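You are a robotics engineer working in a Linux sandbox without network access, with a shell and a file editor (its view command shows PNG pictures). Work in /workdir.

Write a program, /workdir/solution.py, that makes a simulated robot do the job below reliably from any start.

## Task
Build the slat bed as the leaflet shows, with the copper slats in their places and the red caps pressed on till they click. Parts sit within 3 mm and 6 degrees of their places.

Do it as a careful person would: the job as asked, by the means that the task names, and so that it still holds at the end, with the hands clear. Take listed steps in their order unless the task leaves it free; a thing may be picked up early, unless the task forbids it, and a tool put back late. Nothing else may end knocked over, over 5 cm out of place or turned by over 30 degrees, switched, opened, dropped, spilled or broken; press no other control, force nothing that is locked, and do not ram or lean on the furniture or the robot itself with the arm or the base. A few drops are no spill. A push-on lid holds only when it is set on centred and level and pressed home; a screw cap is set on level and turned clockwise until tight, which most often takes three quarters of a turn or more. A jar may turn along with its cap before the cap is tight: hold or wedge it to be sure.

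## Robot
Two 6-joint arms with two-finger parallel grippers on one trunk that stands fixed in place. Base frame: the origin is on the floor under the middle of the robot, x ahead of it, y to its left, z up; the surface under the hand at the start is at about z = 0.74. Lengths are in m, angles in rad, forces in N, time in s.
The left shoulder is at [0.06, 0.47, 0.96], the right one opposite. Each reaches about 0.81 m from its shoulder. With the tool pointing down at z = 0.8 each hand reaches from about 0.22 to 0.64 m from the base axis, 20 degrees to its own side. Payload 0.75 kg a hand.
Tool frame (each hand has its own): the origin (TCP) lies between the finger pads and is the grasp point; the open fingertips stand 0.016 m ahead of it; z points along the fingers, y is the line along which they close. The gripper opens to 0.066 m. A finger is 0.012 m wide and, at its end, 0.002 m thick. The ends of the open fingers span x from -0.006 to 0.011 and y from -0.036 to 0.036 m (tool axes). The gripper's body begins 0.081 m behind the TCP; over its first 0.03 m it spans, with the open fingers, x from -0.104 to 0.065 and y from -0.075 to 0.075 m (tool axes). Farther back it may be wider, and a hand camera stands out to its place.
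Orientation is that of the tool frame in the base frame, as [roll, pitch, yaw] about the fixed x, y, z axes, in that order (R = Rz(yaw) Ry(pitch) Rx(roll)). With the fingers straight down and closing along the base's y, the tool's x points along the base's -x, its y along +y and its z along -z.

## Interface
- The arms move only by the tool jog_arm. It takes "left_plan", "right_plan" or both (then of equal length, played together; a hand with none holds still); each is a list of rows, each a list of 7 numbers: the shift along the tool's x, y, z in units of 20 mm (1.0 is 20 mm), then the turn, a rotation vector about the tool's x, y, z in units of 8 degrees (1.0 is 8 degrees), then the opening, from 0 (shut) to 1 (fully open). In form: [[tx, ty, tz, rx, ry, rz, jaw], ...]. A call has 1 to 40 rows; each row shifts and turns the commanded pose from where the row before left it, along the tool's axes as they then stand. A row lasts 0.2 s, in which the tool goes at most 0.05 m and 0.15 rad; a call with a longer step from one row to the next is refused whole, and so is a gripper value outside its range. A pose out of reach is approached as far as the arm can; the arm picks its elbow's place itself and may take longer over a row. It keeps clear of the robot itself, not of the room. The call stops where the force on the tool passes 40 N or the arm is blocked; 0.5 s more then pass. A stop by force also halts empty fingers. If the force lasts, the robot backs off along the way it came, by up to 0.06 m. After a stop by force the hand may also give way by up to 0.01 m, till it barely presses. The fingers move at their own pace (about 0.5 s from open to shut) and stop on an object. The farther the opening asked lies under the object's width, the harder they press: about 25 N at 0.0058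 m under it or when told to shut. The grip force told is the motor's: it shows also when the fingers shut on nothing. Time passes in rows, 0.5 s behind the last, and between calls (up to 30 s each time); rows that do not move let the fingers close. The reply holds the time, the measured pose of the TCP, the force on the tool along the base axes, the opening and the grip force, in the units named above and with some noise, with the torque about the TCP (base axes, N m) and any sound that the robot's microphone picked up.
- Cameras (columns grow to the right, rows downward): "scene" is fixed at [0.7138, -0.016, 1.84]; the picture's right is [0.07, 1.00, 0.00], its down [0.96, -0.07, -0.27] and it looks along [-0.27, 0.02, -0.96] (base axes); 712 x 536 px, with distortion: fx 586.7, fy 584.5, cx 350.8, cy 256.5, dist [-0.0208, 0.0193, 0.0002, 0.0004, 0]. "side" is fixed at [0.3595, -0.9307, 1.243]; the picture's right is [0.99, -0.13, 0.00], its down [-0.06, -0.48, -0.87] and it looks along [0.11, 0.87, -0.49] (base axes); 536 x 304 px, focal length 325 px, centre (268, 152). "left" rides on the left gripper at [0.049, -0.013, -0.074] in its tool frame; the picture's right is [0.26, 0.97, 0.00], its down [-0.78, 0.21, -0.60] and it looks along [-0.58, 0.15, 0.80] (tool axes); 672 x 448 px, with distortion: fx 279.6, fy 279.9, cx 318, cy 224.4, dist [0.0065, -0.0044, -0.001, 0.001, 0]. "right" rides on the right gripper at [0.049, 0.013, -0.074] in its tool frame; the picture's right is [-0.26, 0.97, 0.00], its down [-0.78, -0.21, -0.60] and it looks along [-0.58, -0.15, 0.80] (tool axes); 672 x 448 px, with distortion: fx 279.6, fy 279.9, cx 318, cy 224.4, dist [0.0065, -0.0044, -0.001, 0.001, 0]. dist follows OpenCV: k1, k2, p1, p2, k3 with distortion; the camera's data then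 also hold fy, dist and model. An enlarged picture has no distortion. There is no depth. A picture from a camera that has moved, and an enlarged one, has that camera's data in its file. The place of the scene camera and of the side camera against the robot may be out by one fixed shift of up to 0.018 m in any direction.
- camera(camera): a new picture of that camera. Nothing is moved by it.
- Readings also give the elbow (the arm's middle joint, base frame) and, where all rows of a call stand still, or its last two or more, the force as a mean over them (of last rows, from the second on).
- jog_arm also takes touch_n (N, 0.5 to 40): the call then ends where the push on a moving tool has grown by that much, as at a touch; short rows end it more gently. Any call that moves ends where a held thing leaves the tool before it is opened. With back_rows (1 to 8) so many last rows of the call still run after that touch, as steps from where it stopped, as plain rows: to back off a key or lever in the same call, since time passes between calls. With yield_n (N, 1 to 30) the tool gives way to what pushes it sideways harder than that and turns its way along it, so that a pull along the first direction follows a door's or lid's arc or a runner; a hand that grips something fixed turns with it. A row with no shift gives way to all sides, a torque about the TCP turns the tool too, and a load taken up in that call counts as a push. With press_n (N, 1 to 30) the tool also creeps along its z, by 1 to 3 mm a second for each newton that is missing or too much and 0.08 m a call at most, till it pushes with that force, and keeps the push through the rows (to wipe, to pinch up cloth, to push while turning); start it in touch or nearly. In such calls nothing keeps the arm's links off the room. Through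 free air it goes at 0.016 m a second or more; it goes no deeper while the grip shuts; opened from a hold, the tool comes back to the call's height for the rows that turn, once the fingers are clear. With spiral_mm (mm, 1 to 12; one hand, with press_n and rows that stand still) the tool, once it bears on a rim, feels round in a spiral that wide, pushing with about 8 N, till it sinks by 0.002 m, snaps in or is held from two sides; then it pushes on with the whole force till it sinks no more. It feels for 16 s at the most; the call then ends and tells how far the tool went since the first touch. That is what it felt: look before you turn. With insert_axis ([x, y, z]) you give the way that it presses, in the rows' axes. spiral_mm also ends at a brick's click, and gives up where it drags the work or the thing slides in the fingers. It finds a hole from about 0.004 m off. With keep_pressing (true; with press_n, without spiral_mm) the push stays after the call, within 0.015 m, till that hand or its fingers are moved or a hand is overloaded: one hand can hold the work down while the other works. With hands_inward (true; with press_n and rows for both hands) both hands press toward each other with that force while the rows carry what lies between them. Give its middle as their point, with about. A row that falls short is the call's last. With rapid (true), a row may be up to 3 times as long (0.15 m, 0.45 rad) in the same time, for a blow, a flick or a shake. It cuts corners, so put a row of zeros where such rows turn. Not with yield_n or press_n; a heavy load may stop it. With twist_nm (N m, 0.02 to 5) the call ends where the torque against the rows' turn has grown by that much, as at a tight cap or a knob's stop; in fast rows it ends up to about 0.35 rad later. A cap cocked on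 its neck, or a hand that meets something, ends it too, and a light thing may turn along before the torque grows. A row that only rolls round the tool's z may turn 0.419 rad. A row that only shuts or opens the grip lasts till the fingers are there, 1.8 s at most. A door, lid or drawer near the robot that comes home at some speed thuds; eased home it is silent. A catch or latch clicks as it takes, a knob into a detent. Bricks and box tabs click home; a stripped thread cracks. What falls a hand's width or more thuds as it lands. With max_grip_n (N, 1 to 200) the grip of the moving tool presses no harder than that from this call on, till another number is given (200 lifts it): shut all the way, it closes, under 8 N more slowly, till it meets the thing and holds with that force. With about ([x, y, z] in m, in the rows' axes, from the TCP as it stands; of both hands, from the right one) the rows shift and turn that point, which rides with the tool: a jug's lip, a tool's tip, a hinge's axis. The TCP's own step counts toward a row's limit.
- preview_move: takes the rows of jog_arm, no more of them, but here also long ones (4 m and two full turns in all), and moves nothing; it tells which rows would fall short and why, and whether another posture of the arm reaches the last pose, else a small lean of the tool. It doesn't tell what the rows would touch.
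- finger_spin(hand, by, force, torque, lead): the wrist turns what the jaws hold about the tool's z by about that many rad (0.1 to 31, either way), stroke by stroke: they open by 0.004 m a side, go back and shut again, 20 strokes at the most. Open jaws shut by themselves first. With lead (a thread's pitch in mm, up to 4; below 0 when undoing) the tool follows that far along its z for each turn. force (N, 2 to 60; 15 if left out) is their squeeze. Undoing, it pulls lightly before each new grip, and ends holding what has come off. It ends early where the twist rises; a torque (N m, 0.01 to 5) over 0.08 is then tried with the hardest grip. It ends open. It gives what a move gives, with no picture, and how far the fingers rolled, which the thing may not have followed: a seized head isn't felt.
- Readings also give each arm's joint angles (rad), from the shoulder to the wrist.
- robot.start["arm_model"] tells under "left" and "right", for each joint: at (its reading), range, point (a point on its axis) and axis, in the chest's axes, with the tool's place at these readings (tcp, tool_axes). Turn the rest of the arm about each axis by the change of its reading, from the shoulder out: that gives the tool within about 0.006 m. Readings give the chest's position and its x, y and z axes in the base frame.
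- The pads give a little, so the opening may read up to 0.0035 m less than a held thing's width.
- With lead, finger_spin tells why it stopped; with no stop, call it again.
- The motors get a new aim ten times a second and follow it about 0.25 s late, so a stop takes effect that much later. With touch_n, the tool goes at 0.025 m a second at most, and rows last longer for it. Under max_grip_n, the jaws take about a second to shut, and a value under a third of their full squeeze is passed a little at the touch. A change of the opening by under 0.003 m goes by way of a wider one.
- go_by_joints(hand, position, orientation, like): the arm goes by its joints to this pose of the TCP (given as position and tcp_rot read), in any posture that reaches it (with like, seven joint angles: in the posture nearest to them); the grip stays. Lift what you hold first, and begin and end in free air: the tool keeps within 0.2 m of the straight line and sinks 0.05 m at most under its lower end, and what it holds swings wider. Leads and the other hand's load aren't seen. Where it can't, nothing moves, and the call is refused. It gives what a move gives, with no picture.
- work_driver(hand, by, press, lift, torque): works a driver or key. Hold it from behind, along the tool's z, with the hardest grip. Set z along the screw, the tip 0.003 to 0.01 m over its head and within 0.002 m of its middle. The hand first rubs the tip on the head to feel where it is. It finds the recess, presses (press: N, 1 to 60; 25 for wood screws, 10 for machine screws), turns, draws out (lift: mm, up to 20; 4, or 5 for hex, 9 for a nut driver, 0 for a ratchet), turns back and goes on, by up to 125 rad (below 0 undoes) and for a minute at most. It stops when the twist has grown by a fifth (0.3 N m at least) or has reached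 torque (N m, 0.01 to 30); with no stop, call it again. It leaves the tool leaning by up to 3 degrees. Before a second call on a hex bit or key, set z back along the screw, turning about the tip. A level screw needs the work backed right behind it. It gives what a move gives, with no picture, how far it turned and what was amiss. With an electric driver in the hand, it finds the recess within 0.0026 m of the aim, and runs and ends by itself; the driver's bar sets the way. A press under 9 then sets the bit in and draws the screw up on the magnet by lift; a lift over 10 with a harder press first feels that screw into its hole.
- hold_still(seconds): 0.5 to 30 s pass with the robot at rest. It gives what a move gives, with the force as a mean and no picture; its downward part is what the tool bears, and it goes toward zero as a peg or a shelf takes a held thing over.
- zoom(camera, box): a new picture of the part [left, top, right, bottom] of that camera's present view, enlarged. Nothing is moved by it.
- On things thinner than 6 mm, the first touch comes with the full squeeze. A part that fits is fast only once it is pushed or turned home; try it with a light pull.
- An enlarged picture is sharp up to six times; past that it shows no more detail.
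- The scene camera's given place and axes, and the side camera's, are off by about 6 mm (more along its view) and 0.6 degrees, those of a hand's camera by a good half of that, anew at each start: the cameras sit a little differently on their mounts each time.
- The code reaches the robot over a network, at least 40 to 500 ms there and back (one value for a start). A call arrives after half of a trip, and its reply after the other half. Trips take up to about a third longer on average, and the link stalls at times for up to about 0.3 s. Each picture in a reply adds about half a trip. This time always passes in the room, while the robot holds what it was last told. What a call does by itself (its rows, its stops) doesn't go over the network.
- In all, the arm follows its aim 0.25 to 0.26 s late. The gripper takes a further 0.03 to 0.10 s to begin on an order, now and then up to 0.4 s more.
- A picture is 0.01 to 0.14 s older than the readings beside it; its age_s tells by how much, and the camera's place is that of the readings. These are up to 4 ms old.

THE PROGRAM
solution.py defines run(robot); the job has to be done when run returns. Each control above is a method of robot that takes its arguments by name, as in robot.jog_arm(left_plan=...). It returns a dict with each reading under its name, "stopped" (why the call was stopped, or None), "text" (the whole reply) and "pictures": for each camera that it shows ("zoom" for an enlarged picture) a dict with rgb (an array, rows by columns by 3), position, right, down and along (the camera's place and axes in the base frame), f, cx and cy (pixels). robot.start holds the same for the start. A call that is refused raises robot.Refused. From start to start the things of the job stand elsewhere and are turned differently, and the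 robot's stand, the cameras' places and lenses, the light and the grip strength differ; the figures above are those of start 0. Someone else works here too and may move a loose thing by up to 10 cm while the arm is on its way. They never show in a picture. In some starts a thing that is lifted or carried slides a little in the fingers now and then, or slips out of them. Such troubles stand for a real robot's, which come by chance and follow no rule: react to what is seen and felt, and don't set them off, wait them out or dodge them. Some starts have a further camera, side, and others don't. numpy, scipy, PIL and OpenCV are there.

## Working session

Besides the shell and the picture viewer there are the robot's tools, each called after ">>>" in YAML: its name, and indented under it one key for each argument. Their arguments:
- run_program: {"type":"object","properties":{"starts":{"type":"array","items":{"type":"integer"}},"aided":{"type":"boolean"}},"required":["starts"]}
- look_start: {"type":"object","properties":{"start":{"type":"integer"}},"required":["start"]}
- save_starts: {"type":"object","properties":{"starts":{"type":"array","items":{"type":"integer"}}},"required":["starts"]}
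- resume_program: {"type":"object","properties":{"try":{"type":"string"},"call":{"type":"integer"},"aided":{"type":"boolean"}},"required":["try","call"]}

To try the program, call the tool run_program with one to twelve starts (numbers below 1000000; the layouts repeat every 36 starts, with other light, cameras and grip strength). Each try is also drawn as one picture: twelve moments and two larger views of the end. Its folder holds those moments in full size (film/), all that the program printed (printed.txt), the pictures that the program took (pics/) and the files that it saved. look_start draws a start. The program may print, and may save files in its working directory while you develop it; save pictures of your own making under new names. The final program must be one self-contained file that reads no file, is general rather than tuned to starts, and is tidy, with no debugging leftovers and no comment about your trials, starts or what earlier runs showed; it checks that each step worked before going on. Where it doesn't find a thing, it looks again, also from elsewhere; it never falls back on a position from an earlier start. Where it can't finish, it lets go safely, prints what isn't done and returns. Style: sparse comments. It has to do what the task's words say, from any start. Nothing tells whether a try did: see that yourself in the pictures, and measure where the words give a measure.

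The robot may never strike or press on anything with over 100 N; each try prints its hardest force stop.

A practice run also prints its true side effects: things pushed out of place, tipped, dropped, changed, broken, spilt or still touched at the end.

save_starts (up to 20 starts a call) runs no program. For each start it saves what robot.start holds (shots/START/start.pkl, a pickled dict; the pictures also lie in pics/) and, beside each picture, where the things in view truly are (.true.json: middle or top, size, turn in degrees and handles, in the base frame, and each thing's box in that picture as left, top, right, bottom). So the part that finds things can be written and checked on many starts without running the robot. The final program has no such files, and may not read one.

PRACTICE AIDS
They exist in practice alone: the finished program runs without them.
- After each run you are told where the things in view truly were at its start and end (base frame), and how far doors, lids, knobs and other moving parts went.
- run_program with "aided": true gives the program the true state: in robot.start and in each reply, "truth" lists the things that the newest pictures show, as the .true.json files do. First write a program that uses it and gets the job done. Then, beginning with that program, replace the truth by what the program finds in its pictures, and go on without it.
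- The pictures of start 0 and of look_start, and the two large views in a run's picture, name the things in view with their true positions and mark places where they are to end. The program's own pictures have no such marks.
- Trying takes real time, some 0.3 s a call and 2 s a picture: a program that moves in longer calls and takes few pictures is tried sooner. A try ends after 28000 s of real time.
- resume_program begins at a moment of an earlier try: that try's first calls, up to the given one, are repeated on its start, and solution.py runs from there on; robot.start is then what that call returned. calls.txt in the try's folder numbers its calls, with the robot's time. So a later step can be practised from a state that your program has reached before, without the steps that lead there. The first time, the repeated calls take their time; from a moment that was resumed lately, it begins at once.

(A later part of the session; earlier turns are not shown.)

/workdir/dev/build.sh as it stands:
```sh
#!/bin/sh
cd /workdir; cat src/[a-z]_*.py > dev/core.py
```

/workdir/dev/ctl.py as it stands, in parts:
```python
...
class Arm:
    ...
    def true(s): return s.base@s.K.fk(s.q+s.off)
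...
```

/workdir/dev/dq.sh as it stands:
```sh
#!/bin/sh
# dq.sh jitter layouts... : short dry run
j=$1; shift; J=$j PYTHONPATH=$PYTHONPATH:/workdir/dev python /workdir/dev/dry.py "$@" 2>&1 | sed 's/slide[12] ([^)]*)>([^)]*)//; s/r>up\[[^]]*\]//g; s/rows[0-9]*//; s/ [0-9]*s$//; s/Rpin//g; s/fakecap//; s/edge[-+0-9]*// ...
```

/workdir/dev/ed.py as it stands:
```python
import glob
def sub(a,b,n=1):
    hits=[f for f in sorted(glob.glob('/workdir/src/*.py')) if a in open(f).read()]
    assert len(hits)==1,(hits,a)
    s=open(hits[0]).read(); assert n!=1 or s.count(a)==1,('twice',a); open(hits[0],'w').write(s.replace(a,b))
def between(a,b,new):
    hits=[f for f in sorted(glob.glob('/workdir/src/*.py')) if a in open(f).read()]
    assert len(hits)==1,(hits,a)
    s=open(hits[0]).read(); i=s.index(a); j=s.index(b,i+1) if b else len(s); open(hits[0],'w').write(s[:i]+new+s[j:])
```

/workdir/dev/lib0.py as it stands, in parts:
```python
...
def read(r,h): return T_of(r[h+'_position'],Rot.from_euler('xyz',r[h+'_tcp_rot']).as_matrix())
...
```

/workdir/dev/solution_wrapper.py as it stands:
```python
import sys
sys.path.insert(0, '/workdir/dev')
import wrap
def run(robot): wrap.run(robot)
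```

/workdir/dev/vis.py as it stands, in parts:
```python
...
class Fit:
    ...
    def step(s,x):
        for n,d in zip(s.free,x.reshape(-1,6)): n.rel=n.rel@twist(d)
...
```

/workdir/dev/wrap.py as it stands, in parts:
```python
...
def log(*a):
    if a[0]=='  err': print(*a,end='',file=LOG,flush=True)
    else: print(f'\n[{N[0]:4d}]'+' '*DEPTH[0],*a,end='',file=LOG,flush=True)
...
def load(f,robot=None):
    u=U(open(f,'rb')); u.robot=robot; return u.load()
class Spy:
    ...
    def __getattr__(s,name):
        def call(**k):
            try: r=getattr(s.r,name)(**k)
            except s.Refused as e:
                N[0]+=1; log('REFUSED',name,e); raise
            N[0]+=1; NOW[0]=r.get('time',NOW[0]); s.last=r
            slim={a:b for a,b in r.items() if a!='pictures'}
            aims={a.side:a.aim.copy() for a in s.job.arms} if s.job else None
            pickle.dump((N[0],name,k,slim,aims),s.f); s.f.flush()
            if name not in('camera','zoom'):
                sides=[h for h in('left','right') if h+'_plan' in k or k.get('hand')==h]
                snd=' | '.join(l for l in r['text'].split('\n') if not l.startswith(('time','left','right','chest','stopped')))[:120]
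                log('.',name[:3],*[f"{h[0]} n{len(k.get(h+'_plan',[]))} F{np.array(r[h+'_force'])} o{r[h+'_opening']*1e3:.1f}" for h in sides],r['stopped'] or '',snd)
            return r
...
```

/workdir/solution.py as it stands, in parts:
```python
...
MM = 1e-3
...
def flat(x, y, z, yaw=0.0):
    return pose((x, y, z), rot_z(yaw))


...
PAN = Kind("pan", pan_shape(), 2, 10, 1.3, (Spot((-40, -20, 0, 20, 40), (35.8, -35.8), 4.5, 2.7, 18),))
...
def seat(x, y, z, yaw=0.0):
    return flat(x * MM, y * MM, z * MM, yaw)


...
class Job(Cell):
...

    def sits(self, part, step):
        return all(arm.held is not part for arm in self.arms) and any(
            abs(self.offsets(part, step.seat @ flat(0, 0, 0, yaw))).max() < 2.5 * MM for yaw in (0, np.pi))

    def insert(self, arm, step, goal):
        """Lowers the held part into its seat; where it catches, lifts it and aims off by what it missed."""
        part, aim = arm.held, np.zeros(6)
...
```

```bash
cd /workdir && python - <<'E'
import json,glob
f=sorted(glob.glob('shots/0/pics/*scene.true.json'))
print(f)
d=json.load(open(f[0])); print(type(d)); print(json.dumps(d[:2] if isinstance(d,list) else d)[:900])
E
cat src/c_arm.py | sed -n 95,302p
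```

```text
['shots/0/pics/000_scene.true.json']
<class 'dict'>
{"time_s": 0.0, "things": [{"name": "slat frame", "centre": [0.448, -0.006, 0.773], "size": [0.304, 0.18, 0.066], "yaw": -144.0, "tilt": 0, "foot_top_z": [0.74, 0.806], "box": [253, 185, 432, 367]}, {"name": "slag pan", "centre": [0.537, -0.407, 0.755], "size": [0.2, 0.074, 0.02], "yaw": 0.0, "tilt": 0, "foot_top_z": [0.745, 0.765], "box": [106, 281, 152, 391]}, {"name": "slat comb", "centre": [0.485, -0.217, 0.768], "size": [0.294, 0.004, 0.039], "yaw": 0.0, "tilt": 0, "foot_top_z": [0.749, 0.788], "box": [225, 222, 235, 381]}, {"name": "slat comb", "centre": [0.485, -0.247, 0.768], "size": [0.294, 0.004, 0.039], "yaw": 0.0, "tilt": 0, "foot_top_z": [0.749, 0.788], "box": [210, 224, 218, 382]}, {"name": "steel slat", "centre": [0.477, 0.333, 0.769], "size": [0.17, 0.003, 0.04], "yaw": -1.0, "tilt": 0, "foot_top_z": [0.749, 0.789], "box": [513, 234, 529, 322]}, {"name": "steel slat", "ce
        self.rest = np.array([1.45 * self.outward, -0.2, 1.85, 0, 1.4, 0])
        self.opening = self.asked = FULL_OPENING
        self.held, self.grip, self.busy = None, None, False

    @property
    def q(self):
        return self.joints.q

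    @property
    def T(self):
        return self.tool.T

    @property
    def lost(self):
        """Whether the fingers have shut further than what they held allows."""
        return self.held is not None and self.opening < self.grip.width / 3

    def angles(self, reply):
        """The coarse joint readings, made to agree with the finer reading of the tool's position."""
        q = np.delete(reply[self.side + "_joint angles"], 2) * self.signs
        at = links(q)[2][:3, 3]
        return q + np.linalg.pinv(joint_axes(q, pose(-at))[:3]) @ (reply[self.side + "_position"] - self.shoulder - at)

    def update(self, reply):
        q = self.angles(reply)
        self.tool.fade(np.exp(-np.linalg.norm(q - self.q) / 0.5), FLEX)
        self.joints.q, self.opening = q, reply[self.side + "_opening"]

    def aim_at(self, q):
        self.aim, self.command = q, links(q)[2]

    def solve(self, T, spare=0.0):
        q = posture(inv(self.base.T) @ T @ inv(self.tool.local))
        if q is not None:
            q = q - self.joints.error
            if (q > JOINT_LOW + spare).all() and (q < JOINT_HIGH - spare).all() \
                    and q[2] > JOINT_LOW[2] + min(5 * spare, 0.15) \
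                    and (spare < 0 or T[0, 3] > 0.38 or self.off_trunk(q)):
                return q
        return None

    def off_trunk(self, q):
        points = carry(links(q)[2], np.vstack([HAND.skin[::2], finger_shape(66).vertices])) * (1, self.outward, 1)
        return (points > PLATE).any(1).all() and np.linalg.norm(points[:, :2], axis=1).min() > COLUMN

    def need(self, T):
        q = self.solve(T, -0.02)
        if q is None:
            raise Trouble(f"the {self.side} hand cannot reach {T[:3, 3].round(3)}")
        return q

    def drawn_in(self, T):
        """The pose, brought nearer to the shoulder if it lies just out of reach."""
        inward = (self.shoulder - T[:3, 3]) * (1, 1, 0)
        poses = (pose(d * inward / np.linalg.norm(inward)) @ T for d in np.arange(0, 0.06, 0.003))
        return next((P for P in poses if self.solve(P, 0.002) is not None), T)

    def bodies(self, q=None, opening=None, loaded=True):
        base = self.base.T
        upper, fore, tool = (base @ T for T in links((self.q if q is None else q) + self.joints.error))
        tool = tool @ self.tool.local
        out = gripper(tool, self.opening if opening is None else opening) + [(LINK, fore), (LINK, upper)]
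        if self.held and loaded:
            out.append((self.held.shape, tool @ inv(self.T) @ self.held.T))
        return out

    def line(self, *poses, start=None):
        """Postures along straight lines from the tool's pose through these."""
        out = []
        for A, B in zip([self.T if start is None else start, *poses], poses):
            move = untwist(inv(A) @ B)
            length = max(np.linalg.norm(move[:3]), np.linalg.norm(move[3:]) / 5)
            out += [self.need(A @ twist(share * move)) for share in eased(1 + int(np.sqrt(length / 0.002)))]
        return out

    def swing(self, first, last):
        """Postures from one to another, the arm tipped up where anything would hang too low."""
        steps = 2 + int(np.abs((last - first) * (1.8, 1.8, 1.2, 1, 1, 1)).max() / 0.1)
        floor = min(CRUISE, *(lowest(self.bodies(q)) for q in (first, last)))
        out = []
        for share in eased(steps):
            q = first + share * (last - first)
            for _ in range(3):
                bodies = self.bodies(q)
                short = floor - lowest(bodies)
                if short > MM:
                    q = q - (0, short / max(0.3, np.linalg.norm(bodies[0][1][:2, 3] - self.shoulder[:2])), 0, 0, 0, 0)
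            out.append(q)
        return out

    def lead(self, postures):
        """Aims that lead each joint by as much as friction and weight make it trail."""
        at, lag, way, out = self.q, self.q - self.aim, np.zeros(6), []
        for q in postures:
            moving = (abs(q - at) > SLIGHT) | ((q - at) * way > 0)
            way = np.where(moving, np.sign(q - at), way)
            lag = np.where(moving, np.where(way > 0, *trail(q, self.held.kind.weight if self.held else 0)), lag)
            at = np.where(moving, q, at)
            out.append(at - lag)
        return out

    def rows(self, aims):
        """Steps of jog_arm, without the jaw, through the aims. The robot takes them to two decimals."""
        out = []
        for aim in aims:
            for count in itertools.count(1):
                poses = [links(self.aim + (aim - self.aim) * i / count)[2] for i in range(count + 1)]
                steps = np.array([untwist(inv(A) @ B) for A, B in zip(poses, poses[1:])])
                if (np.linalg.norm(steps.reshape(-1, 2, 3), axis=2) < (0.048, 0.145)).all():
                    break
            for T in poses[1:]:
                row = (untwist(inv(self.command) @ T) / ROW).round(2)
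                self.command = self.command @ twist(row * ROW)
                out.append(row.tolist())
            self.aim = aim
        return out

    def miss(self, T, marks):
        """Level and upright distance of points that ride on the tool from where they lie at a pose."""
        error = carry(self.T, marks) - carry(T, marks)
        return np.linalg.norm(error[:, :2], axis=1).max(), abs(error[:, 2]).max()

    def lookout(self, tool):
        """The pose from which the hand looks at a grip before it goes down to it."""
        T = backed(tool, 0.075)
        if self.solve(T) is None:
            T = raised(backed(tool, 0.03), 0.05)
        return self.drawn_in(raised(T, max(0, CRUISE - lowest(gripper(T, FULL_OPENING)))))

    def viewpoints(self, target, distances, elevations, swings, rolls=(0,)):
        """Postures from which the hand's camera looks between the fingers at the target."""
        eye = self.camera.local[:3, 3]
        sight = (0, 0, -0.005) - eye
        sight /= np.linalg.norm(sight)
        axis = np.cross(sight, (0, 0, 1))
        straighten = twist(np.r_[0, 0, 0, axis / np.linalg.norm(axis) * np.arccos(sight[2])])[:3, :3]
        bearing = np.arctan2(*(target - self.shoulder)[1::-1])
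        for distance, elevation, swing, roll in itertools.product(distances, elevations, swings, rolls):
            R = pointing(bearing + np.radians(swing), np.radians(90 - elevation)) @ rot_z(np.radians(roll))
            T = pose(target - distance * R[:, 2] - R @ straighten @ eye, R @ straighten)
            q = self.solve(T, 0.08)
            if q is not None and T[0, 3] > 0.18 and lowest(self.bodies(q, FULL_OPENING)) > CRUISE + 0.015:
                yield q


def gripper(T, opening):
    return [(finger_shape(int(np.ceil(opening / MM))), T), (HAND, T)]


# ---------------------------------------------------------------- grips

LEANS = (-30, -20, -10, 0, 10, 20, 28, 35, 42, 48)

# at: pose of the part, turned as the grip sees it
Hold = namedtuple("Hold", "cost grip at tool q")


class Grip:
    """A pose of the tool in the frame of a part."""

    def __init__(self, T, spot, cost=0.0):
        self.T, self.spot, self.cost = T, spot, cost
        self.width, self.wide = spot.width * MM, (spot.width + spot.wide) * MM
        self.proper = not spot.roll


@functools.lru_cache(None)
def grips(kind):
    out = []
    for spot in kind.spots:
        for offset, wall, lean in itertools.product(spot.offsets, spot.walls, LEANS):
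            R = pointing(spot.heading, np.radians(lean))
            tip = spot.tip - min(R[2] @ (x, 0, 16.5) for x in (-3, 10))
            T = pose(R=rot_x(spot.roll)) @ pose((offset * MM - R[0] @ PAD, wall * MM - R[1] @ PAD, tip * MM), R)
            slant = (2 if spot.push else 0.7) * (lean / 40) ** 2 + 1.5 * (lean > 45)
            off_centre = (offset / 45) ** 2 if kind.shape is not FRAME else 0
            out.append(Grip(T, spot, spot.cost + slant + off_centre))
    return out


def strain(q):
    """Cost of a posture near the ends of the arm's ranges, at full stretch or with a straight wrist."""
    excess = np.maximum(0, [(q[1] - 1.03) / 0.2, (0.85 - q[2]) / 0.3, (0.6 - q[4]) / 0.3,
                            abs(q[3]) - 1.1, abs(q[5]) - 2.3])
    return excess @ excess


def holds(arm, kind, T, choice):
    """Those of the grips that an arm can reach, and lift from, on a part at a pose."""
    out = []
    for turn in range(kind.turns):
        at = T @ flat(0, 0, 0, 2 * np.pi * turn / kind.turns)
        for grip in choice:
            tool = at @ grip.T
            q = arm.solve(tool, 0.02) if tool[2, 2] < -0.5 else None
            if q is not None and all(arm.solve(P, 0.02) is not None for P in (raised(tool, 0.05), backed(tool, 0.035))):
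                out.append(Hold(grip.cost + strain(q) + 6 * tool[2, 1] ** 2, grip, at, tool, q))
    return out


@functools.lru_cache(None)
def grips_agree(first, second, turn):
    """Whether two hands have room on one part."""
    A, B = first.T, flat(0, 0, 0, np.pi * turn) @ second.T
    if abs(A[0, 3] - B[0, 3]) < 0.04 or (A[0, 3] - B[0, 3]) * (A[0, 2] - B[0, 2]) >= 0:
        return False
    return all(gap(gripper(backed(A, i), first.wide), gripper(backed(B, j), 0.03), 0.015) >= 0.015
               for i, j in ((0, 0), (0, 0.04), (0.04, 0)))
```

```bash
cd /workdir && cat > /tmp/e1.py <<'E'
from ed import *
sub('''    def sits(self, part, step):
        return all(arm.held is not part for arm in self.arms) and any(
            abs(self.offsets(part, step.seat @ flat(0, 0, 0, yaw))).max() < 2.5 * MM for yaw in (0, np.pi))
''','''    def sits(self, part, step):
        """Whether a part lies in a step's seat. Nothing guides the pan, so its middle is held to a closer limit."""
        offsets = min((self.offsets(part, step.seat @ flat(0, 0, 0, yaw)) for yaw in (0, np.pi)), key=np.linalg.norm)
        centred = step.kind is not PAN or np.linalg.norm(offsets.mean(0)) < (1.4 + 0.15 * sum(self.tried.values())) * MM
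        return centred and abs(offsets).max() < 2.5 * MM and all(arm.held is not part for arm in self.arms)
''')
E
PYTHONPATH=$PYTHONPATH:dev python /tmp/e1.py && sh dev/build.sh && python - <<'E'
s=open('/workdir/dev/wrap.py').read()
if 'TRUE pan' not in s:
    s=s.replace("            if name not in('camera','zoom'):\n","""            tr={t['name']:t for t in (r.get('truth') or [])} if isinstance(r.get('truth'),list) else {}
            if 'slag pan' in tr and 'slat frame' in tr:
                d=np.round((np.array(tr['slag pan']['centre'])-tr['slat frame']['centre'])*1e3).tolist()
                if d!=s.__dict__.get('pan') and max(map(abs,d[:2]))<20: s.pan=d; log('TRUE pan',d,tr['slat frame']['centre'])
            if name not in('camera','zoom'):
""")
    open('/workdir/dev/wrap.py','w').write(s)
E
sh dev/dq.sh 0 27 30 2>&1 | tail -4; cp dev/solution_wrapper.py solution.py
```

```text
27 ok ho3 co0.0 sl1.4 |30 ok ho6 co0.0 sl1.7 |
```

>>> run_program:
  starts: [207,210,211,213,215,199,184,190]
  aided: true

```text
start 207: the program ran to its end; ended at 1412 s after 603 calls; force stops 0; side effects: none; picture: runs/035_start207/film.png
truly, at the start (base frame, m): slat frame middle [0.538, -0.05, 0.773], turned -88.0 degrees; slag pan middle [0.565, -0.448, 0.755], turned 0.0 degrees; slat comb middle [0.511, -0.259, 0.768], turned 0.0 degrees; slat comb middle [0.511, -0.289, 0.768], turned 0.0 degrees; steel slat middle [0.488, 0.288, 0.769], turned 3.0 degrees; steel slat middle [0.489, 0.262, 0.769], turned 3.0 degrees; copper slat middle [0.483, 0.392, 0.769], turned 3.0 degrees; steel slat middle [0.49, 0.236, 0.769], turned 3.0 degrees; copper slat middle [0.484, 0.366, 0.769], turned 3.0 degrees; copper slat middle [0.486, 0.34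, 0.769], turned 3.0 degrees; steel slat middle [0.492, 0.21, 0.769], turned 3.0 degrees; copper slat middle [0.487, 0.314, 0.769], turned 3.0 degrees; steel slat middle [0.493, 0.184, 0.769], turned 3.0 degrees; steel slat middle [0.494, 0.158, 0.769], turned 3.0 degrees; fence middle [0.512, -0.332, 0.763], turned 0.0 degrees; fence middle [0.512, -0.377, 0.763], turned 0.0 degrees
truly, at the end (base frame, m): slat frame middle [0.378, -0.041, 0.773], turned -88.0 degrees; slag pan middle [0.379, -0.042, 0.757], turned 92.0 degrees; slat comb middle [0.432, -0.04, 0.768], turned 92.0 degrees; slat comb middle [0.325, -0.043, 0.768], turned 92.0 degrees; steel slat middle [0.381, -0.159, 0.79], turned -178.0 degrees; steel slat middle [0.38, -0.132, 0.79], turned 1.0 degrees; copper slat middle [0.38, -0.106, 0.79], turned 2.0 degrees; steel slat middle [0.379, -0.081, 0.79], turned 2.0 degrees; copper slat middle [0.379, -0.055, 0.79], turned -178.0 degrees; copper slat middle [0.378, -0.028, 0.79], turned 2.0 degrees; steel slat middle [0.377, -0.003, 0.79], turned 2.0 degrees; copper slat middle [0.377, 0.023, 0.79], turned 2.0 degrees; steel slat middle [0.376, 0.049, 0.79], turned 2.0 degrees; steel slat middle [0.375, 0.075, 0.79], turned 2.0 degrees; fence middle [0.454, -0.04, 0.808], turned 92.0 degrees; fence middle [0.303, -0.044, 0.808], turned 92.0 degrees
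calls 603 sim 1412s real 1336s todo 0

start 210: the program ran to its end; ended at 1461 s after 633 calls; force stops 0; side effects: none; picture: runs/035_start210/film.png
truly, at the start (base frame, m): slat frame middle [0.501, -0.105, 0.773], turned -89.0 degrees; slag pan middle [0.537, -0.507, 0.755], turned 0.0 degrees; slat comb middle [0.485, -0.317, 0.768], turned 0.0 degrees; slat comb middle [0.485, -0.347, 0.768], turned 0.0 degrees; steel slat middle [0.556, 0.239, 0.769], turned 8.0 degrees; steel slat middle [0.559, 0.213, 0.769], turned 8.0 degrees; copper slat middle [0.541, 0.342, 0.769], turned 8.0 degrees; steel slat middle [0.563, 0.187, 0.769], turned 8.0 degrees; copper slat middle [0.545, 0.316, 0.769], turned 8.0 degrees; copper slat middle [0.548, 0.29, 0.769], turned 8.0 degrees; steel slat middle [0.567, 0.162, 0.769], turned 8.0 degrees; copper slat middle [0.552, 0.265, 0.769], turned 8.0 degrees; steel slat middle [0.57, 0.136, 0.769], turned 8.0 degrees; steel slat middle [0.574, 0.11, 0.769], turned 8.0 degrees; fence middle [0.485, -0.39, 0.763], turned 0.0 degrees; fence middle [0.485, -0.435, 0.763], turned 0.0 degrees
truly, at the end (base frame, m): slat frame middle [0.422, -0.095, 0.773], turned -89.0 degrees; slag pan middle [0.422, -0.095, 0.757], turned 91.0 degrees; slat comb middle [0.476, -0.094, 0.768], turned 91.0 degrees; slat comb middle [0.368, -0.096, 0.768], turned 91.0 degrees; steel slat middle [0.424, -0.212, 0.79], turned 1.0 degrees; steel slat middle [0.423, -0.187, 0.79], turned 1.0 degrees; copper slat middle [0.423, -0.16, 0.79], turned -179.0 degrees; steel slat middle [0.424, -0.135, 0.79], turned -179.0 degrees; copper slat middle [0.422, -0.108, 0.79], turned -179.0 degrees; copper slat middle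 [0.421, -0.083, 0.79], turned -179.0 degrees; steel slat middle [0.421, -0.056, 0.79], turned 1.0 degrees; copper slat middle [0.42, -0.031, 0.79], turned 1.0 degrees; steel slat middle [0.421, -0.004, 0.79], turned 1.0 degrees; steel slat middle [0.42, 0.021, 0.79], turned 1.0 degrees; fence middle [0.499, -0.094, 0.808], turned 91.0 degrees; fence middle [0.347, -0.096, 0.808], turned 91.0 degrees
calls 633 sim 1461s real 1376s todo 0

start 211: the program ran to its end; ended at 1332 s after 574 calls; force stops 0; side effects: none; picture: runs/035_start211/film.png
truly, at the start (base frame, m): slat frame middle [0.522, -0.249, 0.773], turned -89.0 degrees; slag pan middle [0.386, -0.772, 0.75], turned 178.0 degrees; slat comb middle [0.485, -0.467, 0.768], turned 0.0 degrees; slat comb middle [0.485, -0.497, 0.768], turned 0.0 degrees; steel slat middle [0.48, 0.084, 0.769], turned -2.0 degrees; steel slat middle [0.479, 0.058, 0.769], turned -2.0 degrees; copper slat middle [0.485, 0.188, 0.769], turned -2.0 degrees; steel slat middle [0.478, 0.032, 0.769], turned -2.0 degrees; copper slat middle [0.484, 0.162, 0.769], turned -2.0 degrees; copper slat middle [0.482, 0.136, 0.769], turned -2.0 degrees; steel slat middle [0.477, 0.006, 0.769], turned -2.0 degrees; copper slat middle [0.481, 0.11, 0.769], turned -2.0 degrees; steel slat middle [0.476, -0.02, 0.769], turned -2.0 degrees; steel slat middle [0.475, -0.045, 0.769], turned -2.0 degrees; fence middle [0.485, -0.54, 0.763], turned 0.0 degrees; fence middle [0.485, -0.585, 0.763], turned 0.0 degrees
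truly, at the end (base frame, m): slat frame middle [0.522, -0.249, 0.773], turned -89.0 degrees; slag pan middle [0.521, -0.249, 0.757], turned -88.0 degrees; slat comb middle [0.576, -0.248, 0.768], turned 91.0 degrees; slat comb middle [0.468, -0.251, 0.768], turned 91.0 degrees; steel slat middle [0.525, -0.366, 0.79], turned 1.0 degrees; steel slat middle [0.524, -0.34, 0.79], turned 2.0 degrees; copper slat middle [0.523, -0.314, 0.79], turned 1.0 degrees; steel slat middle [0.524, -0.288, 0.79], turned 1.0 degrees; copper slat middle [0.523, -0.262, 0.79], turned -179.0 degrees; copper slat middle [0.522, -0.236, 0.79], turned -179.0 degrees; steel slat middle [0.52, -0.21, 0.79], turned 2.0 degrees; copper slat middle [0.521, -0.184, 0.79], turned -179.0 degrees; steel slat middle [0.519, -0.158, 0.79], turned 1.0 degrees; steel slat middle [0.519, -0.132, 0.79], turned 2.0 degrees; fence middle [0.598, -0.248, 0.808], turned 91.0 degrees; fence middle [0.446, -0.251, 0.808], turned 91.0 degrees
calls 574 sim 1332s real 1208s todo 0

start 213: the program ran to its end; ended at 1444 s after 636 calls; force stops 0; side effects: none; picture: runs/035_start213/film.png
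truly, at the start (base frame, m): slat frame middle [0.518, -0.018, 0.773], turned 15.0 degrees; slag pan middle [0.542, -0.447, 0.755], turned 0.0 degrees; slat comb middle [0.492, -0.257, 0.768], turned 0.0 degrees; slat comb middle [0.492, -0.287, 0.768], turned 0.0 degrees; steel slat middle [0.529, 0.288, 0.769], turned -8.0 degrees; steel slat middle [0.525, 0.262, 0.769], turned -8.0 degrees; copper slat middle [0.544, 0.391, 0.769], turned -8.0 degrees; steel slat middle [0.521, 0.236, 0.769], turned -8.0 degrees; copper slat middle [0.54, 0.365, 0.769], turned -8.0 degrees; copper slat middle [0.536, 0.339, 0.769], turned -8.0 degrees; steel slat middle [0.517, 0.211, 0.769], turned -8.0 degrees; copper slat middle [0.532, 0.314, 0.769], turned -8.0 degrees; steel slat middle [0.513, 0.185, 0.769], turned -8.0 degrees; steel slat middle [0.509, 0.159, 0.769], turned -8.0 degrees; fence middle [0.572, -0.565, 0.758], turned 10.0 degrees; fence middle [0.491, -0.375, 0.763], turned 0.0 degrees
truly, at the end (base frame, m): slat frame middle [0.418, -0.018, 0.773], turned 15.0 degrees; slag pan middle [0.417, -0.018, 0.757], turned 15.0 degrees; slat comb middle [0.403, 0.034, 0.768], turned 15.0 degrees; slat comb middle [0.431, -0.071, 0.768], turned 15.0 degrees; steel slat middle [0.53, 0.012, 0.79], turned -75.0 degrees; steel slat middle [0.505, 0.006, 0.79], turned 105.0 degrees; copper slat middle [0.48, -0.001, 0.79], turned 105.0 degrees; steel slat middle [0.455, -0.008, 0.79], turned -75.0 degrees; copper slat middle [0.43, -0.014, 0.79], turned -75.0 degrees; copper slat middle [0.405, -0.021, 0.79], turned -75.0 degrees; steel slat middle [0.38, -0.029, 0.79], turned -75.0 degrees; copper slat middle [0.355, -0.035, 0.79], turned -75.0 degrees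; steel slat middle [0.329, -0.041, 0.79], turned -75.0 degrees; steel slat middle [0.305, -0.049, 0.79], turned -75.0 degrees; fence middle [0.438, -0.091, 0.808], turned 15.0 degrees; fence middle [0.398, 0.056, 0.808], turned -165.0 degrees
[215] T: the copper slat does not sit right
[254] T: the copper slat does not sit right
[352] T: the steel slat does not sit right
[550] T: the cap does not sit right
calls 636 sim 1444s real 1389s todo 0

start 215: the program ran to its end; ended at 1562 s after 658 calls; force stops 0; side effects: none; picture: runs/035_start215/film.png
truly, at the start (base frame, m): slat frame middle [0.542, -0.11, 0.773], turned -171.0 degrees; slag pan middle [0.587, -0.557, 0.755], turned 0.0 degrees; slat comb middle [0.535, -0.367, 0.768], turned 0.0 degrees; slat comb middle [0.535, -0.397, 0.768], turned 0.0 degrees; steel slat middle [0.455, 0.18, 0.769], turned 5.0 degrees; steel slat middle [0.457, 0.154, 0.769], turned 5.0 degrees; copper slat middle [0.446, 0.284, 0.769], turned 5.0 degrees; steel slat middle [0.459, 0.128, 0.769], turned 5.0 degrees; copper slat middle [0.449, 0.258, 0.769], turned 5.0 degrees; copper slat middle [0.451, 0.232, 0.769], turned 5.0 degrees; steel slat middle [0.461, 0.102, 0.769], turned 5.0 degrees; copper slat middle [0.453, 0.206, 0.769], turned 5.0 degrees; steel slat middle [0.463, 0.076, 0.769], turned 5.0 degrees; steel slat middle [0.465, 0.05, 0.769], turned 5.0 degrees; fence middle [0.535, -0.44, 0.763], turned 0.0 degrees; fence middle [0.496, -0.676, 0.758], turned -10.0 degrees
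truly, at the end (base frame, m): slat frame middle [0.475, -0.195, 0.773], turned -172.0 degrees; slag pan middle [0.476, -0.194, 0.757], turned 8.0 degrees; slat comb middle [0.468, -0.141, 0.768], turned 8.0 degrees; slat comb middle [0.483, -0.248, 0.768], turned 8.0 degrees; steel slat middle [0.592, -0.179, 0.79], turned 98.0 degrees; steel slat middle [0.566, -0.183, 0.79], turned -82.0 degrees; copper slat middle [0.54, -0.187, 0.79], turned 98.0 degrees; steel slat middle [0.514, -0.19, 0.79], turned -82.0 degrees; copper slat middle [0.488, -0.194, 0.79], turned 98.0 degrees; copper slat middle [0.463, -0.197, 0.79], turned 98.0 degrees; steel slat middle [0.437, -0.2, 0.79], turned 98.0 degrees; copper slat middle [0.411, -0.205, 0.79], turned 98.0 degrees; steel slat middle [0.385, -0.207, 0.79], turned 98.0 degrees; steel slat middle [0.36, -0.21, 0.79], turned -82.0 degrees; fence middle [0.465, -0.119, 0.808], turned 8.0 degrees; fence middle [0.486, -0.27, 0.808], turned 8.0 degrees
calls 658 sim 1562s real 1519s todo 0

start 199: the program ran to its end; ended at 1829 s after 737 calls; force stops 0; side effects: none; picture: runs/035_start199/film.png
truly, at the start (base frame, m): slat frame middle [0.552, -0.062, 0.773], turned -7.0 degrees; slag pan middle [0.61, -0.449, 0.755], turned 1.0 degrees; slat comb middle [0.555, -0.259, 0.768], turned 1.0 degrees; slat comb middle [0.556, -0.289, 0.768], turned 1.0 degrees; steel slat middle [0.495, 0.282, 0.769], turned -1.0 degrees; steel slat middle [0.495, 0.256, 0.769], turned -1.0 degrees; copper slat middle [0.497, 0.386, 0.769], turned -1.0 degrees; steel slat middle [0.495, 0.23, 0.769], turned -1.0 degrees; copper slat middle [0.496, 0.36, 0.769], turned -1.0 degrees; copper slat middle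 [0.496, 0.334, 0.769], turned -1.0 degrees; steel slat middle [0.495, 0.204, 0.769], turned -1.0 degrees; copper slat middle [0.496, 0.308, 0.769], turned -1.0 degrees; steel slat middle [0.494, 0.179, 0.769], turned -1.0 degrees; steel slat middle [0.494, 0.153, 0.769], turned -1.0 degrees; fence middle [0.556, -0.332, 0.763], turned 1.0 degrees; fence middle [0.557, -0.377, 0.763], turned 1.0 degrees
truly, at the end (base frame, m): slat frame middle [0.444, -0.105, 0.773], turned -7.0 degrees; slag pan middle [0.445, -0.105, 0.757], turned -7.0 degrees; slat comb middle [0.45, -0.052, 0.768], turned -7.0 degrees; slat comb middle [0.437, -0.159, 0.768], turned -8.0 degrees; steel slat middle [0.559, -0.122, 0.79], turned 83.0 degrees; steel slat middle [0.534, -0.118, 0.79], turned 83.0 degrees; copper slat middle [0.508, -0.114, 0.79], turned 83.0 degrees; steel slat middle [0.482, -0.111, 0.79], turned 83.0 degrees; copper slat middle [0.457, -0.107, 0.79], turned 83.0 degrees; copper slat middle [0.43, -0.105, 0.79], turned 83.0 degrees; steel slat middle [0.405, -0.1, 0.79], turned -97.0 degrees; copper slat middle [0.379, -0.097, 0.79], turned 83.0 degrees; steel slat middle [0.353, -0.093, 0.79], turned -97.0 degrees; steel slat middle [0.327, -0.089, 0.79], turned -97.0 degrees; fence middle [0.453, -0.031, 0.808], turned -7.0 degrees; fence middle [0.434, -0.18, 0.808], turned -7.0 degrees
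[102] T: the pan does not sit right
[466] T: the steel slat does not sit right
calls 737 sim 1828s real 1799s todo 0

start 184: the program ran to its end; ended at 1446 s after 672 calls; force stops 0; side effects: none; picture: runs/035_start184/film.png
truly, at the start (base frame, m): slat frame middle [0.563, 0.027, 0.773], turned 170.0 degrees; slag pan middle [0.66, -0.342, 0.755], turned 12.0 degrees; slat comb middle [0.571, -0.166, 0.768], turned 12.0 degrees; slat comb middle [0.577, -0.195, 0.768], turned 12.0 degrees; steel slat middle [0.569, 0.388, 0.769], turned -19.0 degrees; steel slat middle [0.56, 0.363, 0.769], turned -19.0 degrees; copper slat middle [0.602, 0.487, 0.769], turned -19.0 degrees; steel slat middle [0.552, 0.339, 0.769], turned -19.0 degrees; copper slat middle [0.593, 0.462, 0.769], turned -19.0 degrees; copper slat middle [0.585, 0.437, 0.769], turned -19.0 degrees; steel slat middle [0.544, 0.314, 0.769], turned -19.0 degrees; copper slat middle [0.577, 0.413, 0.769], turned -19.0 degrees; steel slat middle [0.536, 0.289, 0.769], turned -19.0 degrees; steel slat middle [0.527, 0.265, 0.769], turned -19.0 degrees; fence middle [0.585, -0.237, 0.763], turned 12.0 degrees; fence middle [0.594, -0.281, 0.763], turned 12.0 degrees
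truly, at the end (base frame, m): slat frame middle [0.433, 0.026, 0.771], turned 180.0 degrees; slag pan middle [0.433, 0.026, 0.755], turned 0.0 degrees; slat comb middle [0.433, 0.08, 0.767], turned 180.0 degrees; slat comb middle [0.433, -0.028, 0.767], turned 0.0 degrees; steel slat middle [0.55, 0.026, 0.79], turned -90.0 degrees; steel slat middle [0.524, 0.025, 0.79], turned -90.0 degrees; copper slat middle [0.498, 0.025, 0.789], turned -90.0 degrees; steel slat middle [0.472, 0.025, 0.789], turned -90.0 degrees; copper slat middle [0.445, 0.026, 0.788], turned -90.0 degrees; copper slat middle [0.419, 0.026, 0.788], turned -90.0 degrees; steel slat middle [0.394, 0.025, 0.787], turned -90.0 degrees; copper slat middle [0.367, 0.027, 0.787], turned -90.0 degrees; steel slat middle [0.341, 0.027, 0.787], turned -90.0 degrees; steel slat middle [0.316, 0.025, 0.786], turned -90.0 degrees; fence middle [0.432, 0.101, 0.806], turned 180.0 degrees; fence middle [0.433, -0.05, 0.806], turned 0.0 degrees
[392] T: the steel slat does not sit right
[645] T: the cap does not sit right
calls 672 sim 1446s real 1436s todo 0

start 190: the program ran to its end; ended at 1402 s after 638 calls; force stops 0; side effects: none; picture: runs/035_start190/film.png
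truly, at the start (base frame, m): slat frame middle [0.498, -0.024, 0.773], turned -13.0 degrees; slag pan middle [0.537, -0.457, 0.755], turned 0.0 degrees; slat comb middle [0.485, -0.267, 0.768], turned 0.0 degrees; slat comb middle [0.485, -0.297, 0.768], turned 0.0 degrees; steel slat middle [0.442, 0.281, 0.769], turned -6.0 degrees; steel slat middle [0.439, 0.255, 0.769], turned -6.0 degrees; copper slat middle [0.452, 0.385, 0.769], turned -6.0 degrees; steel slat middle [0.437, 0.229, 0.769], turned -6.0 degrees; copper slat middle [0.449, 0.359, 0.769], turned -6.0 degrees; copper slat middle [0.447, 0.333, 0.769], turned -6.0 degrees; steel slat middle [0.434, 0.203, 0.769], turned -6.0 degrees; copper slat middle [0.444, 0.307, 0.769], turned -6.0 degrees; steel slat middle [0.432, 0.178, 0.769], turned -6.0 degrees; steel slat middle [0.429, 0.152, 0.769], turned -6.0 degrees; fence middle [0.524, -0.198, 0.758], turned -1.0 degrees; fence middle [0.481, -0.34, 0.763], turned -175.0 degrees
truly, at the end (base frame, m): slat frame middle [0.406, 0.017, 0.773], turned -3.0 degrees; slag pan middle [0.406, 0.016, 0.757], turned -4.0 degrees; slat comb middle [0.409, 0.07, 0.768], turned 177.0 degrees; slat comb middle [0.404, -0.037, 0.768], turned -3.0 degrees; steel slat middle [0.523, 0.01, 0.79], turned 87.0 degrees; steel slat middle [0.498, 0.011, 0.79], turned 87.0 degrees; copper slat middle [0.471, 0.013, 0.79], turned 87.0 degrees; steel slat middle [0.445, 0.014, 0.79], turned -93.0 degrees; copper slat middle [0.419, 0.017, 0.79], turned -93.0 degrees; copper slat middle [0.394, 0.017, 0.79], turned -93.0 degrees; steel slat middle [0.368, 0.018, 0.79], turned -93.0 degrees; copper slat middle [0.342, 0.02, 0.79], turned -93.0 degrees; steel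 slat middle [0.316, 0.022, 0.79], turned -93.0 degrees; steel slat middle [0.29, 0.023, 0.79], turned -93.0 degrees; fence middle [0.411, 0.092, 0.808], turned 177.0 degrees; fence middle [0.402, -0.059, 0.808], turned 177.0 degrees
[495] T: the cap does not sit right
[540] T: the cap does not sit right
calls 638 sim 1402s real 1344s todo 0
```

```bash
cd /workdir && awk '$2>1200 && $2<2260 {printf "%s:%s:%s ", $1, int($2), substr($4,1,1)}' runs/034_start207/calls.txt | fold -w 4000 | cut -c1-2600; echo; ls runs/034_start207/pics | grep png | tail -330 | tr '\n' ' ' | sed 's/.png//g' | cut -c1-1500
```

```text
473:1206:j 474:1209:j 475:1218:j 476:1221:j 477:1229:j 478:1231:j 479:1232:h 480:1232:c 481:1236:j 482:1238:j 483:1240:j 484:1242:j 485:1246:j 486:1252:j 487:1253:h 488:1253:z 489:1255:h 490:1255:c 491:1258:j 492:1259:h 493:1259:z 494:1261:h 495:1261:c 496:1264:j 497:1265:h 498:1265:z 499:1266:h 500:1267:c 501:1269:j 502:1270:h 503:1271:z 504:1272:h 505:1272:c 506:1274:j 507:1276:j 508:1279:j 509:1281:j 510:1281:z 511:1281:c 512:1286:j 513:1287:c 514:1291:j 515:1292:j 516:1301:j 517:1303:j 518:1310:j 519:1319:j 520:1323:j 521:1324:h 522:1324:z 523:1326:h 524:1326:c 525:1327:h 526:1328:z 527:1330:j 528:1331:h 529:1331:z 530:1333:h 531:1333:c 532:1335:j 533:1337:j 534:1339:j 535:1341:j 536:1341:z 537:1342:c 538:1348:j 539:1348:c 540:1352:j 541:1353:j 542:1362:j 543:1365:j 544:1373:j 545:1382:j 546:1384:j 547:1386:h 548:1386:z 549:1387:h 550:1388:c 551:1390:j 552:1391:h 553:1392:z 554:1393:h 555:1393:c 556:1395:j 557:1397:j 558:1400:j 559:1402:j 560:1402:z 561:1402:c 562:1408:j 563:1408:c 564:1412:j 565:1414:j 566:1423:j 567:1425:j 568:1433:j 569:1441:j 570:1442:h 571:1443:z 572:1444:h 573:1444:c 574:1446:h 575:1446:z 576:1449:j 577:1450:h 578:1450:z 579:1451:h 580:1452:c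 581:1453:h 582:1453:z 583:1456:j 584:1457:h 585:1457:z 586:1459:h 587:1459:c 588:1460:h 589:1461:z 590:1463:j 591:1464:h 592:1465:z 593:1466:h 594:1466:c 595:1468:h 596:1468:z 597:1470:j 598:1472:h 599:1472:z 600:1473:h 601:1474:c 602:1475:h 603:1475:z 604:1478:j 605:1479:h 606:1479:z 607:1481:h 608:1481:c 609:1483:h 610:1483:z 611:1485:j 612:1486:h 613:1487:z 614:1488:h 615:1488:c 616:1490:h 617:1490:z 618:1493:j 619:1494:h 620:1494:z 621:1496:h 622:1496:c 623:1497:h 624:1498:z 625:1500:j 626:1501:h 627:1501:z 628:1503:h 629:1503:c 630:1505:h 631:1505:z 632:1508:j 633:1509:h 634:1509:z 635:1511:h 636:1511:c 637:1512:h 638:1513:z 639:1515:j 640:1516:h 641:1516:z 642:1518:h 643:1518:c 644:1520:h 645:1520:z 646:1522:j 647:1524:h 648:1524:z 649:1525:h 650:1526:c 651:1527:h 652:1527:z 653:1530:j 654:1531:h 655:1531:z 656:1533:h 657:1533:c 658:1534:h 659:1534:z 660:1537:j 661:1538:h 662:1538:z 663:1540:h 664:1540:c 665:1542:h 666:1542:z 667:1544:j 668:1545:h 669:1546:z 670:1547:h 671:1547:c 672:1549:h 673:1549:z 674:1552:j 675:1553:h 676:1553:z 677:1555:h 678:1555:c 679:1556:h 680:1557:z 681:1559:j 682:1567:j 683:1576:j 684:1580:j 685:1582:h 686:1582:z 687:1591:j 688:1595:j 689:1604:j 690:1605:h 691:1605:z 692:1607:h 693:1607:c 694:1609:h 695:1609:z 696:1611:j 697:1612:h 698:1613:z 699:1614:h 700:1614:c 701:1616:h 702:1616:z 703:1619:j 704:1620:h 705:1620:z 706:1622:h 707:1622:c 708:1623:h 709:
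5:h 837:1795:z 838:1798:j 839:1799:h 840:1799:z 841:1800:h 842:1801:c 843:1802:h 844:1802:z 845:1805:j 846:1806:h 847:1806:z 848:1808:h 849:1808:c 850:1810:h 851:1810:z 852:1812:j 853:1813:h 854:1814:z 855:1815:h 856:1815:c 857:1817:h 858:1817:z 859:1820:j 860:1821:h 861:1821:z 862:1822:h 863:1823:c 864:1824:h 865:1824:z 866:1827:j 867:1828:h 868:1828:z 869:1830:h 870:1830:c 871:1831:h 872:1832:z 873:1834:j 874:1835:h 875:1836:z 876:1837:h 877:1837:c 878:1839:h 879:1839:z 880:1841:j 881:1843:h 882:1843:z 883:1844:h 884:1845:c 885:1846:h 886:1846:z 887:1849:j 888:1850:h 889:1850:z 890:1852:h 891:1852:c 892:1853:h 893:1854:z 894:1856:j 895:1857:h 896:1857:z 897:1859:h 898:1859:c 899:1861:h 900:1861:z 901:1863:j 902:1865:h 903:1865:z 904:1866:h 905:1866:c 906:1868:h 907:1868:z 908:1871:j 909:1872:h 910:1872:z 911:1873:h 912:1874:c 913:1875:h 914:1875:z 915:1878:j 916:1879:h 917:1879:z 918:1881:h 919:1881:c 920:1883:h 921:1883:z 922:1885:j 923:1894:j 924:1895:j 925:1904:j 926:1908:j 927:1910:h 928:1910:z 929:1919:j 930:1923:j 931:1932:j 932:1934:j 933:1935:h 934:1935:z 935:1937:h 936:1937:c 937:1938:h 938:1939:z 939:1941:j 940:1942:h 941:1942:z 942:1944:h 943:1944:c 944:1946:h 945:1946:z 946:1948:j 947:1949:h 948:1950:z 949:1951:h 950:1951:c 951:1953:h 952:1953:z 953:1956:j 954:1957:h 955:1957:z 956:1959:h 957:1959:c 958:1960:h 959:1961:z 960:1963:j 961:1964:h 962:1964:z 963:1966:h 964:1966:c 965:1968:h 966:1968:z 967:1971:j 968:1972:h 969:1972:z 970:1973:h 971:1974:c 972:1975:h 973:1975:z 974:1978:j 975:1979:h 976:1979:z 977:1981:h 978:1981:c 979:1983:h 980:1983:z 981:1985:j 982:1986:h 983:1987:z 984:1988:h 985:1988:c 986:1990:h 987:1990:z 988:1993:j 989:1994:h 990:1994:z 991:1995:h 992:1996:c 993:1997:h 994:1997:z 995:2000:j 996:2001:h 997:2001:z 998:2003:h 999:2003:c 1000:2005:h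 1001:2005:z 1002:2007:j 1003:2008:h 1004:2009:z 1005:2010:h 1006:2010:c 1007:2012:h 1008:2012:z 1009:2015:j 1010:2016:h 1011:2016:z 1012:2017:h 1013:2018:c 1014:2019:h 1015:2019:z 1016:2022:j 1017:2023:h 1018:2023:z 1019:2025:h 1020:2025:c 1021:2027:h 1022:2027:z 1023:2029:j 1024:2030:h 1025:2031:z 1026:2032:h 1027:2032:c 1028:2034:h 1029:2034:z 1030:2037:j 1031:2038:h 1032:2038:z 1033:2040:h 1034:2040:c 1035:2041:h 1036:2041:z 1037:2044:j 1038:2045:h 1039:2045:z 1040:2047:h 1041:2047:c 1042:2049:h 1043:2049:z 1044:2051:j 1045:2060:j 1046:2062:j 1047:2070:j 1048:2075:j 1049:2076:h 1050:2076:z 1051:2085:j 1052:2090:j 1053:2098:j 1054:2100:j 1055:2101:h 1056:2101:z 1057:2103:h 1058:2103:c 1059:2105:h 1060:2105:z 1061:2107:j 1062:2108:h 1063:2109:z 1064:2110:h 1065:2110:c 1066:2112:h

1196_zoom 1197_scene 1198_zoom 1203_zoom 1204_zoom 120_zoom 1213_zoom 1214_left 1216_right 1222_zoom 1224_right 1227_zoom 1229_right 122_right 1234_zoom 1235_right 1247_right 1248_left 1249_zoom 1251_right 1257_zoom 1259_right 125_zoom 1262_zoom 1264_right 1269_zoom 1270_right 1279_zoom 127_right 1280_right 1282_right 1288_zoom 1290_right 1293_zoom 1295_right 1300_zoom 1301_right 1311_zoom 1312_right 131_zoom 133_right 136_zoom 138_right 143_zoom 144_right 146_right 152_zoom 154_right 156_zoom 159_zoom 161_right 167_zoom 168_right 170_right 176_zoom 178_right 181_zoom 183_right 186_zoom 188_right 192_zoom 194_right 199_zoom 200_right 205_left 213_zoom 215_left 218_zoom 220_left 225_zoom 226_left 229_left 239_zoom 241_left 244_zoom 246_left 251_zoom 252_left 254_left 261_zoom 263_left 266_zoom 268_left 274_zoom 275_left 277_left 284_right 292_zoom 294_right 297_zoom 300_right 305_zoom 306_right 308_left 315_zoom 317_left 320_zoom 322_left 327_zoom 328_left 330_left 342_zoom 343_zoom 344_zoom 350_zoom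 351_zoom 353_left 363_zoom 365_left 368_zoom 370_left 375_zoom 376_left 378_left 388_zoom 390_left 393_zoom 395_left 400_zoom 401_left 403_left 411_zoom 413_left 416_zoom 418_left 423_zoom 424_left 426_left 436_zoom 437_zoom 438_zoom 442_zoom 444_zoom 446_left 457_zoom 458_zoom 463_zoom 464_zoom 466_left 474_zoom 475_zoom 479_zoom 480_zoom 482_left 492_right 503_zoom 505_right 509_zoom 511_right 516_zoom 517_right 519_left 529_right 538_zoom 540_right 543_zoom 545_right 548_zoom 5
```

```bash
cd /workdir && cat dev/mont.py; ls runs/034_start207/pics | grep png | sort -n | awk -F_ '$1>=590 && $1<=660' | tr '\n' ' '
```

```text
import sys,glob
from PIL import Image, ImageDraw
out=sys.argv[1]; nc=int(sys.argv[2]); sc=float(sys.argv[3]); fs=sys.argv[4:]
ims=[Image.open(f).convert('RGB') for f in fs]
ims=[i.resize((int(i.width*sc),int(i.height*sc)),Image.LANCZOS) for i in ims]
w=max(i.width for i in ims); h=max(i.height for i in ims)
W=Image.new('RGB',(w*nc,h*((len(ims)+nc-1)//nc)))
for k,(i,f) in enumerate(zip(ims,fs)):
    ImageDraw.Draw(i).text((3,3),f.split('/')[-1],fill=(255,255,0)); W.paste(i,((k%nc)*w,(k//nc)*h))
W.save(out)
590_right.png 600_zoom.png 602_right.png 605_zoom.png 607_right.png 612_zoom.png 613_right.png 615_right.png 623_zoom.png 625_right.png 628_zoom.png 631_zoom.png 633_right.png 635_zoom.png 638_zoom.png 640_right.png 642_zoom.png 645_zoom.png 647_right.png 649_zoom.png 652_zoom.png 654_right.png 656_zoom.png 659_zoom.png 
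```

```bash
cd /workdir/runs/034_start207/pics && python ../../../dev/mont.py /tmp/m.png 3 0.7 623_zoom.png 625_right.png 628_zoom.png 631_zoom.png 633_right.png 635_zoom.png 645_zoom.png 647_right.png 649_zoom.png
```

```text
(no output)
```

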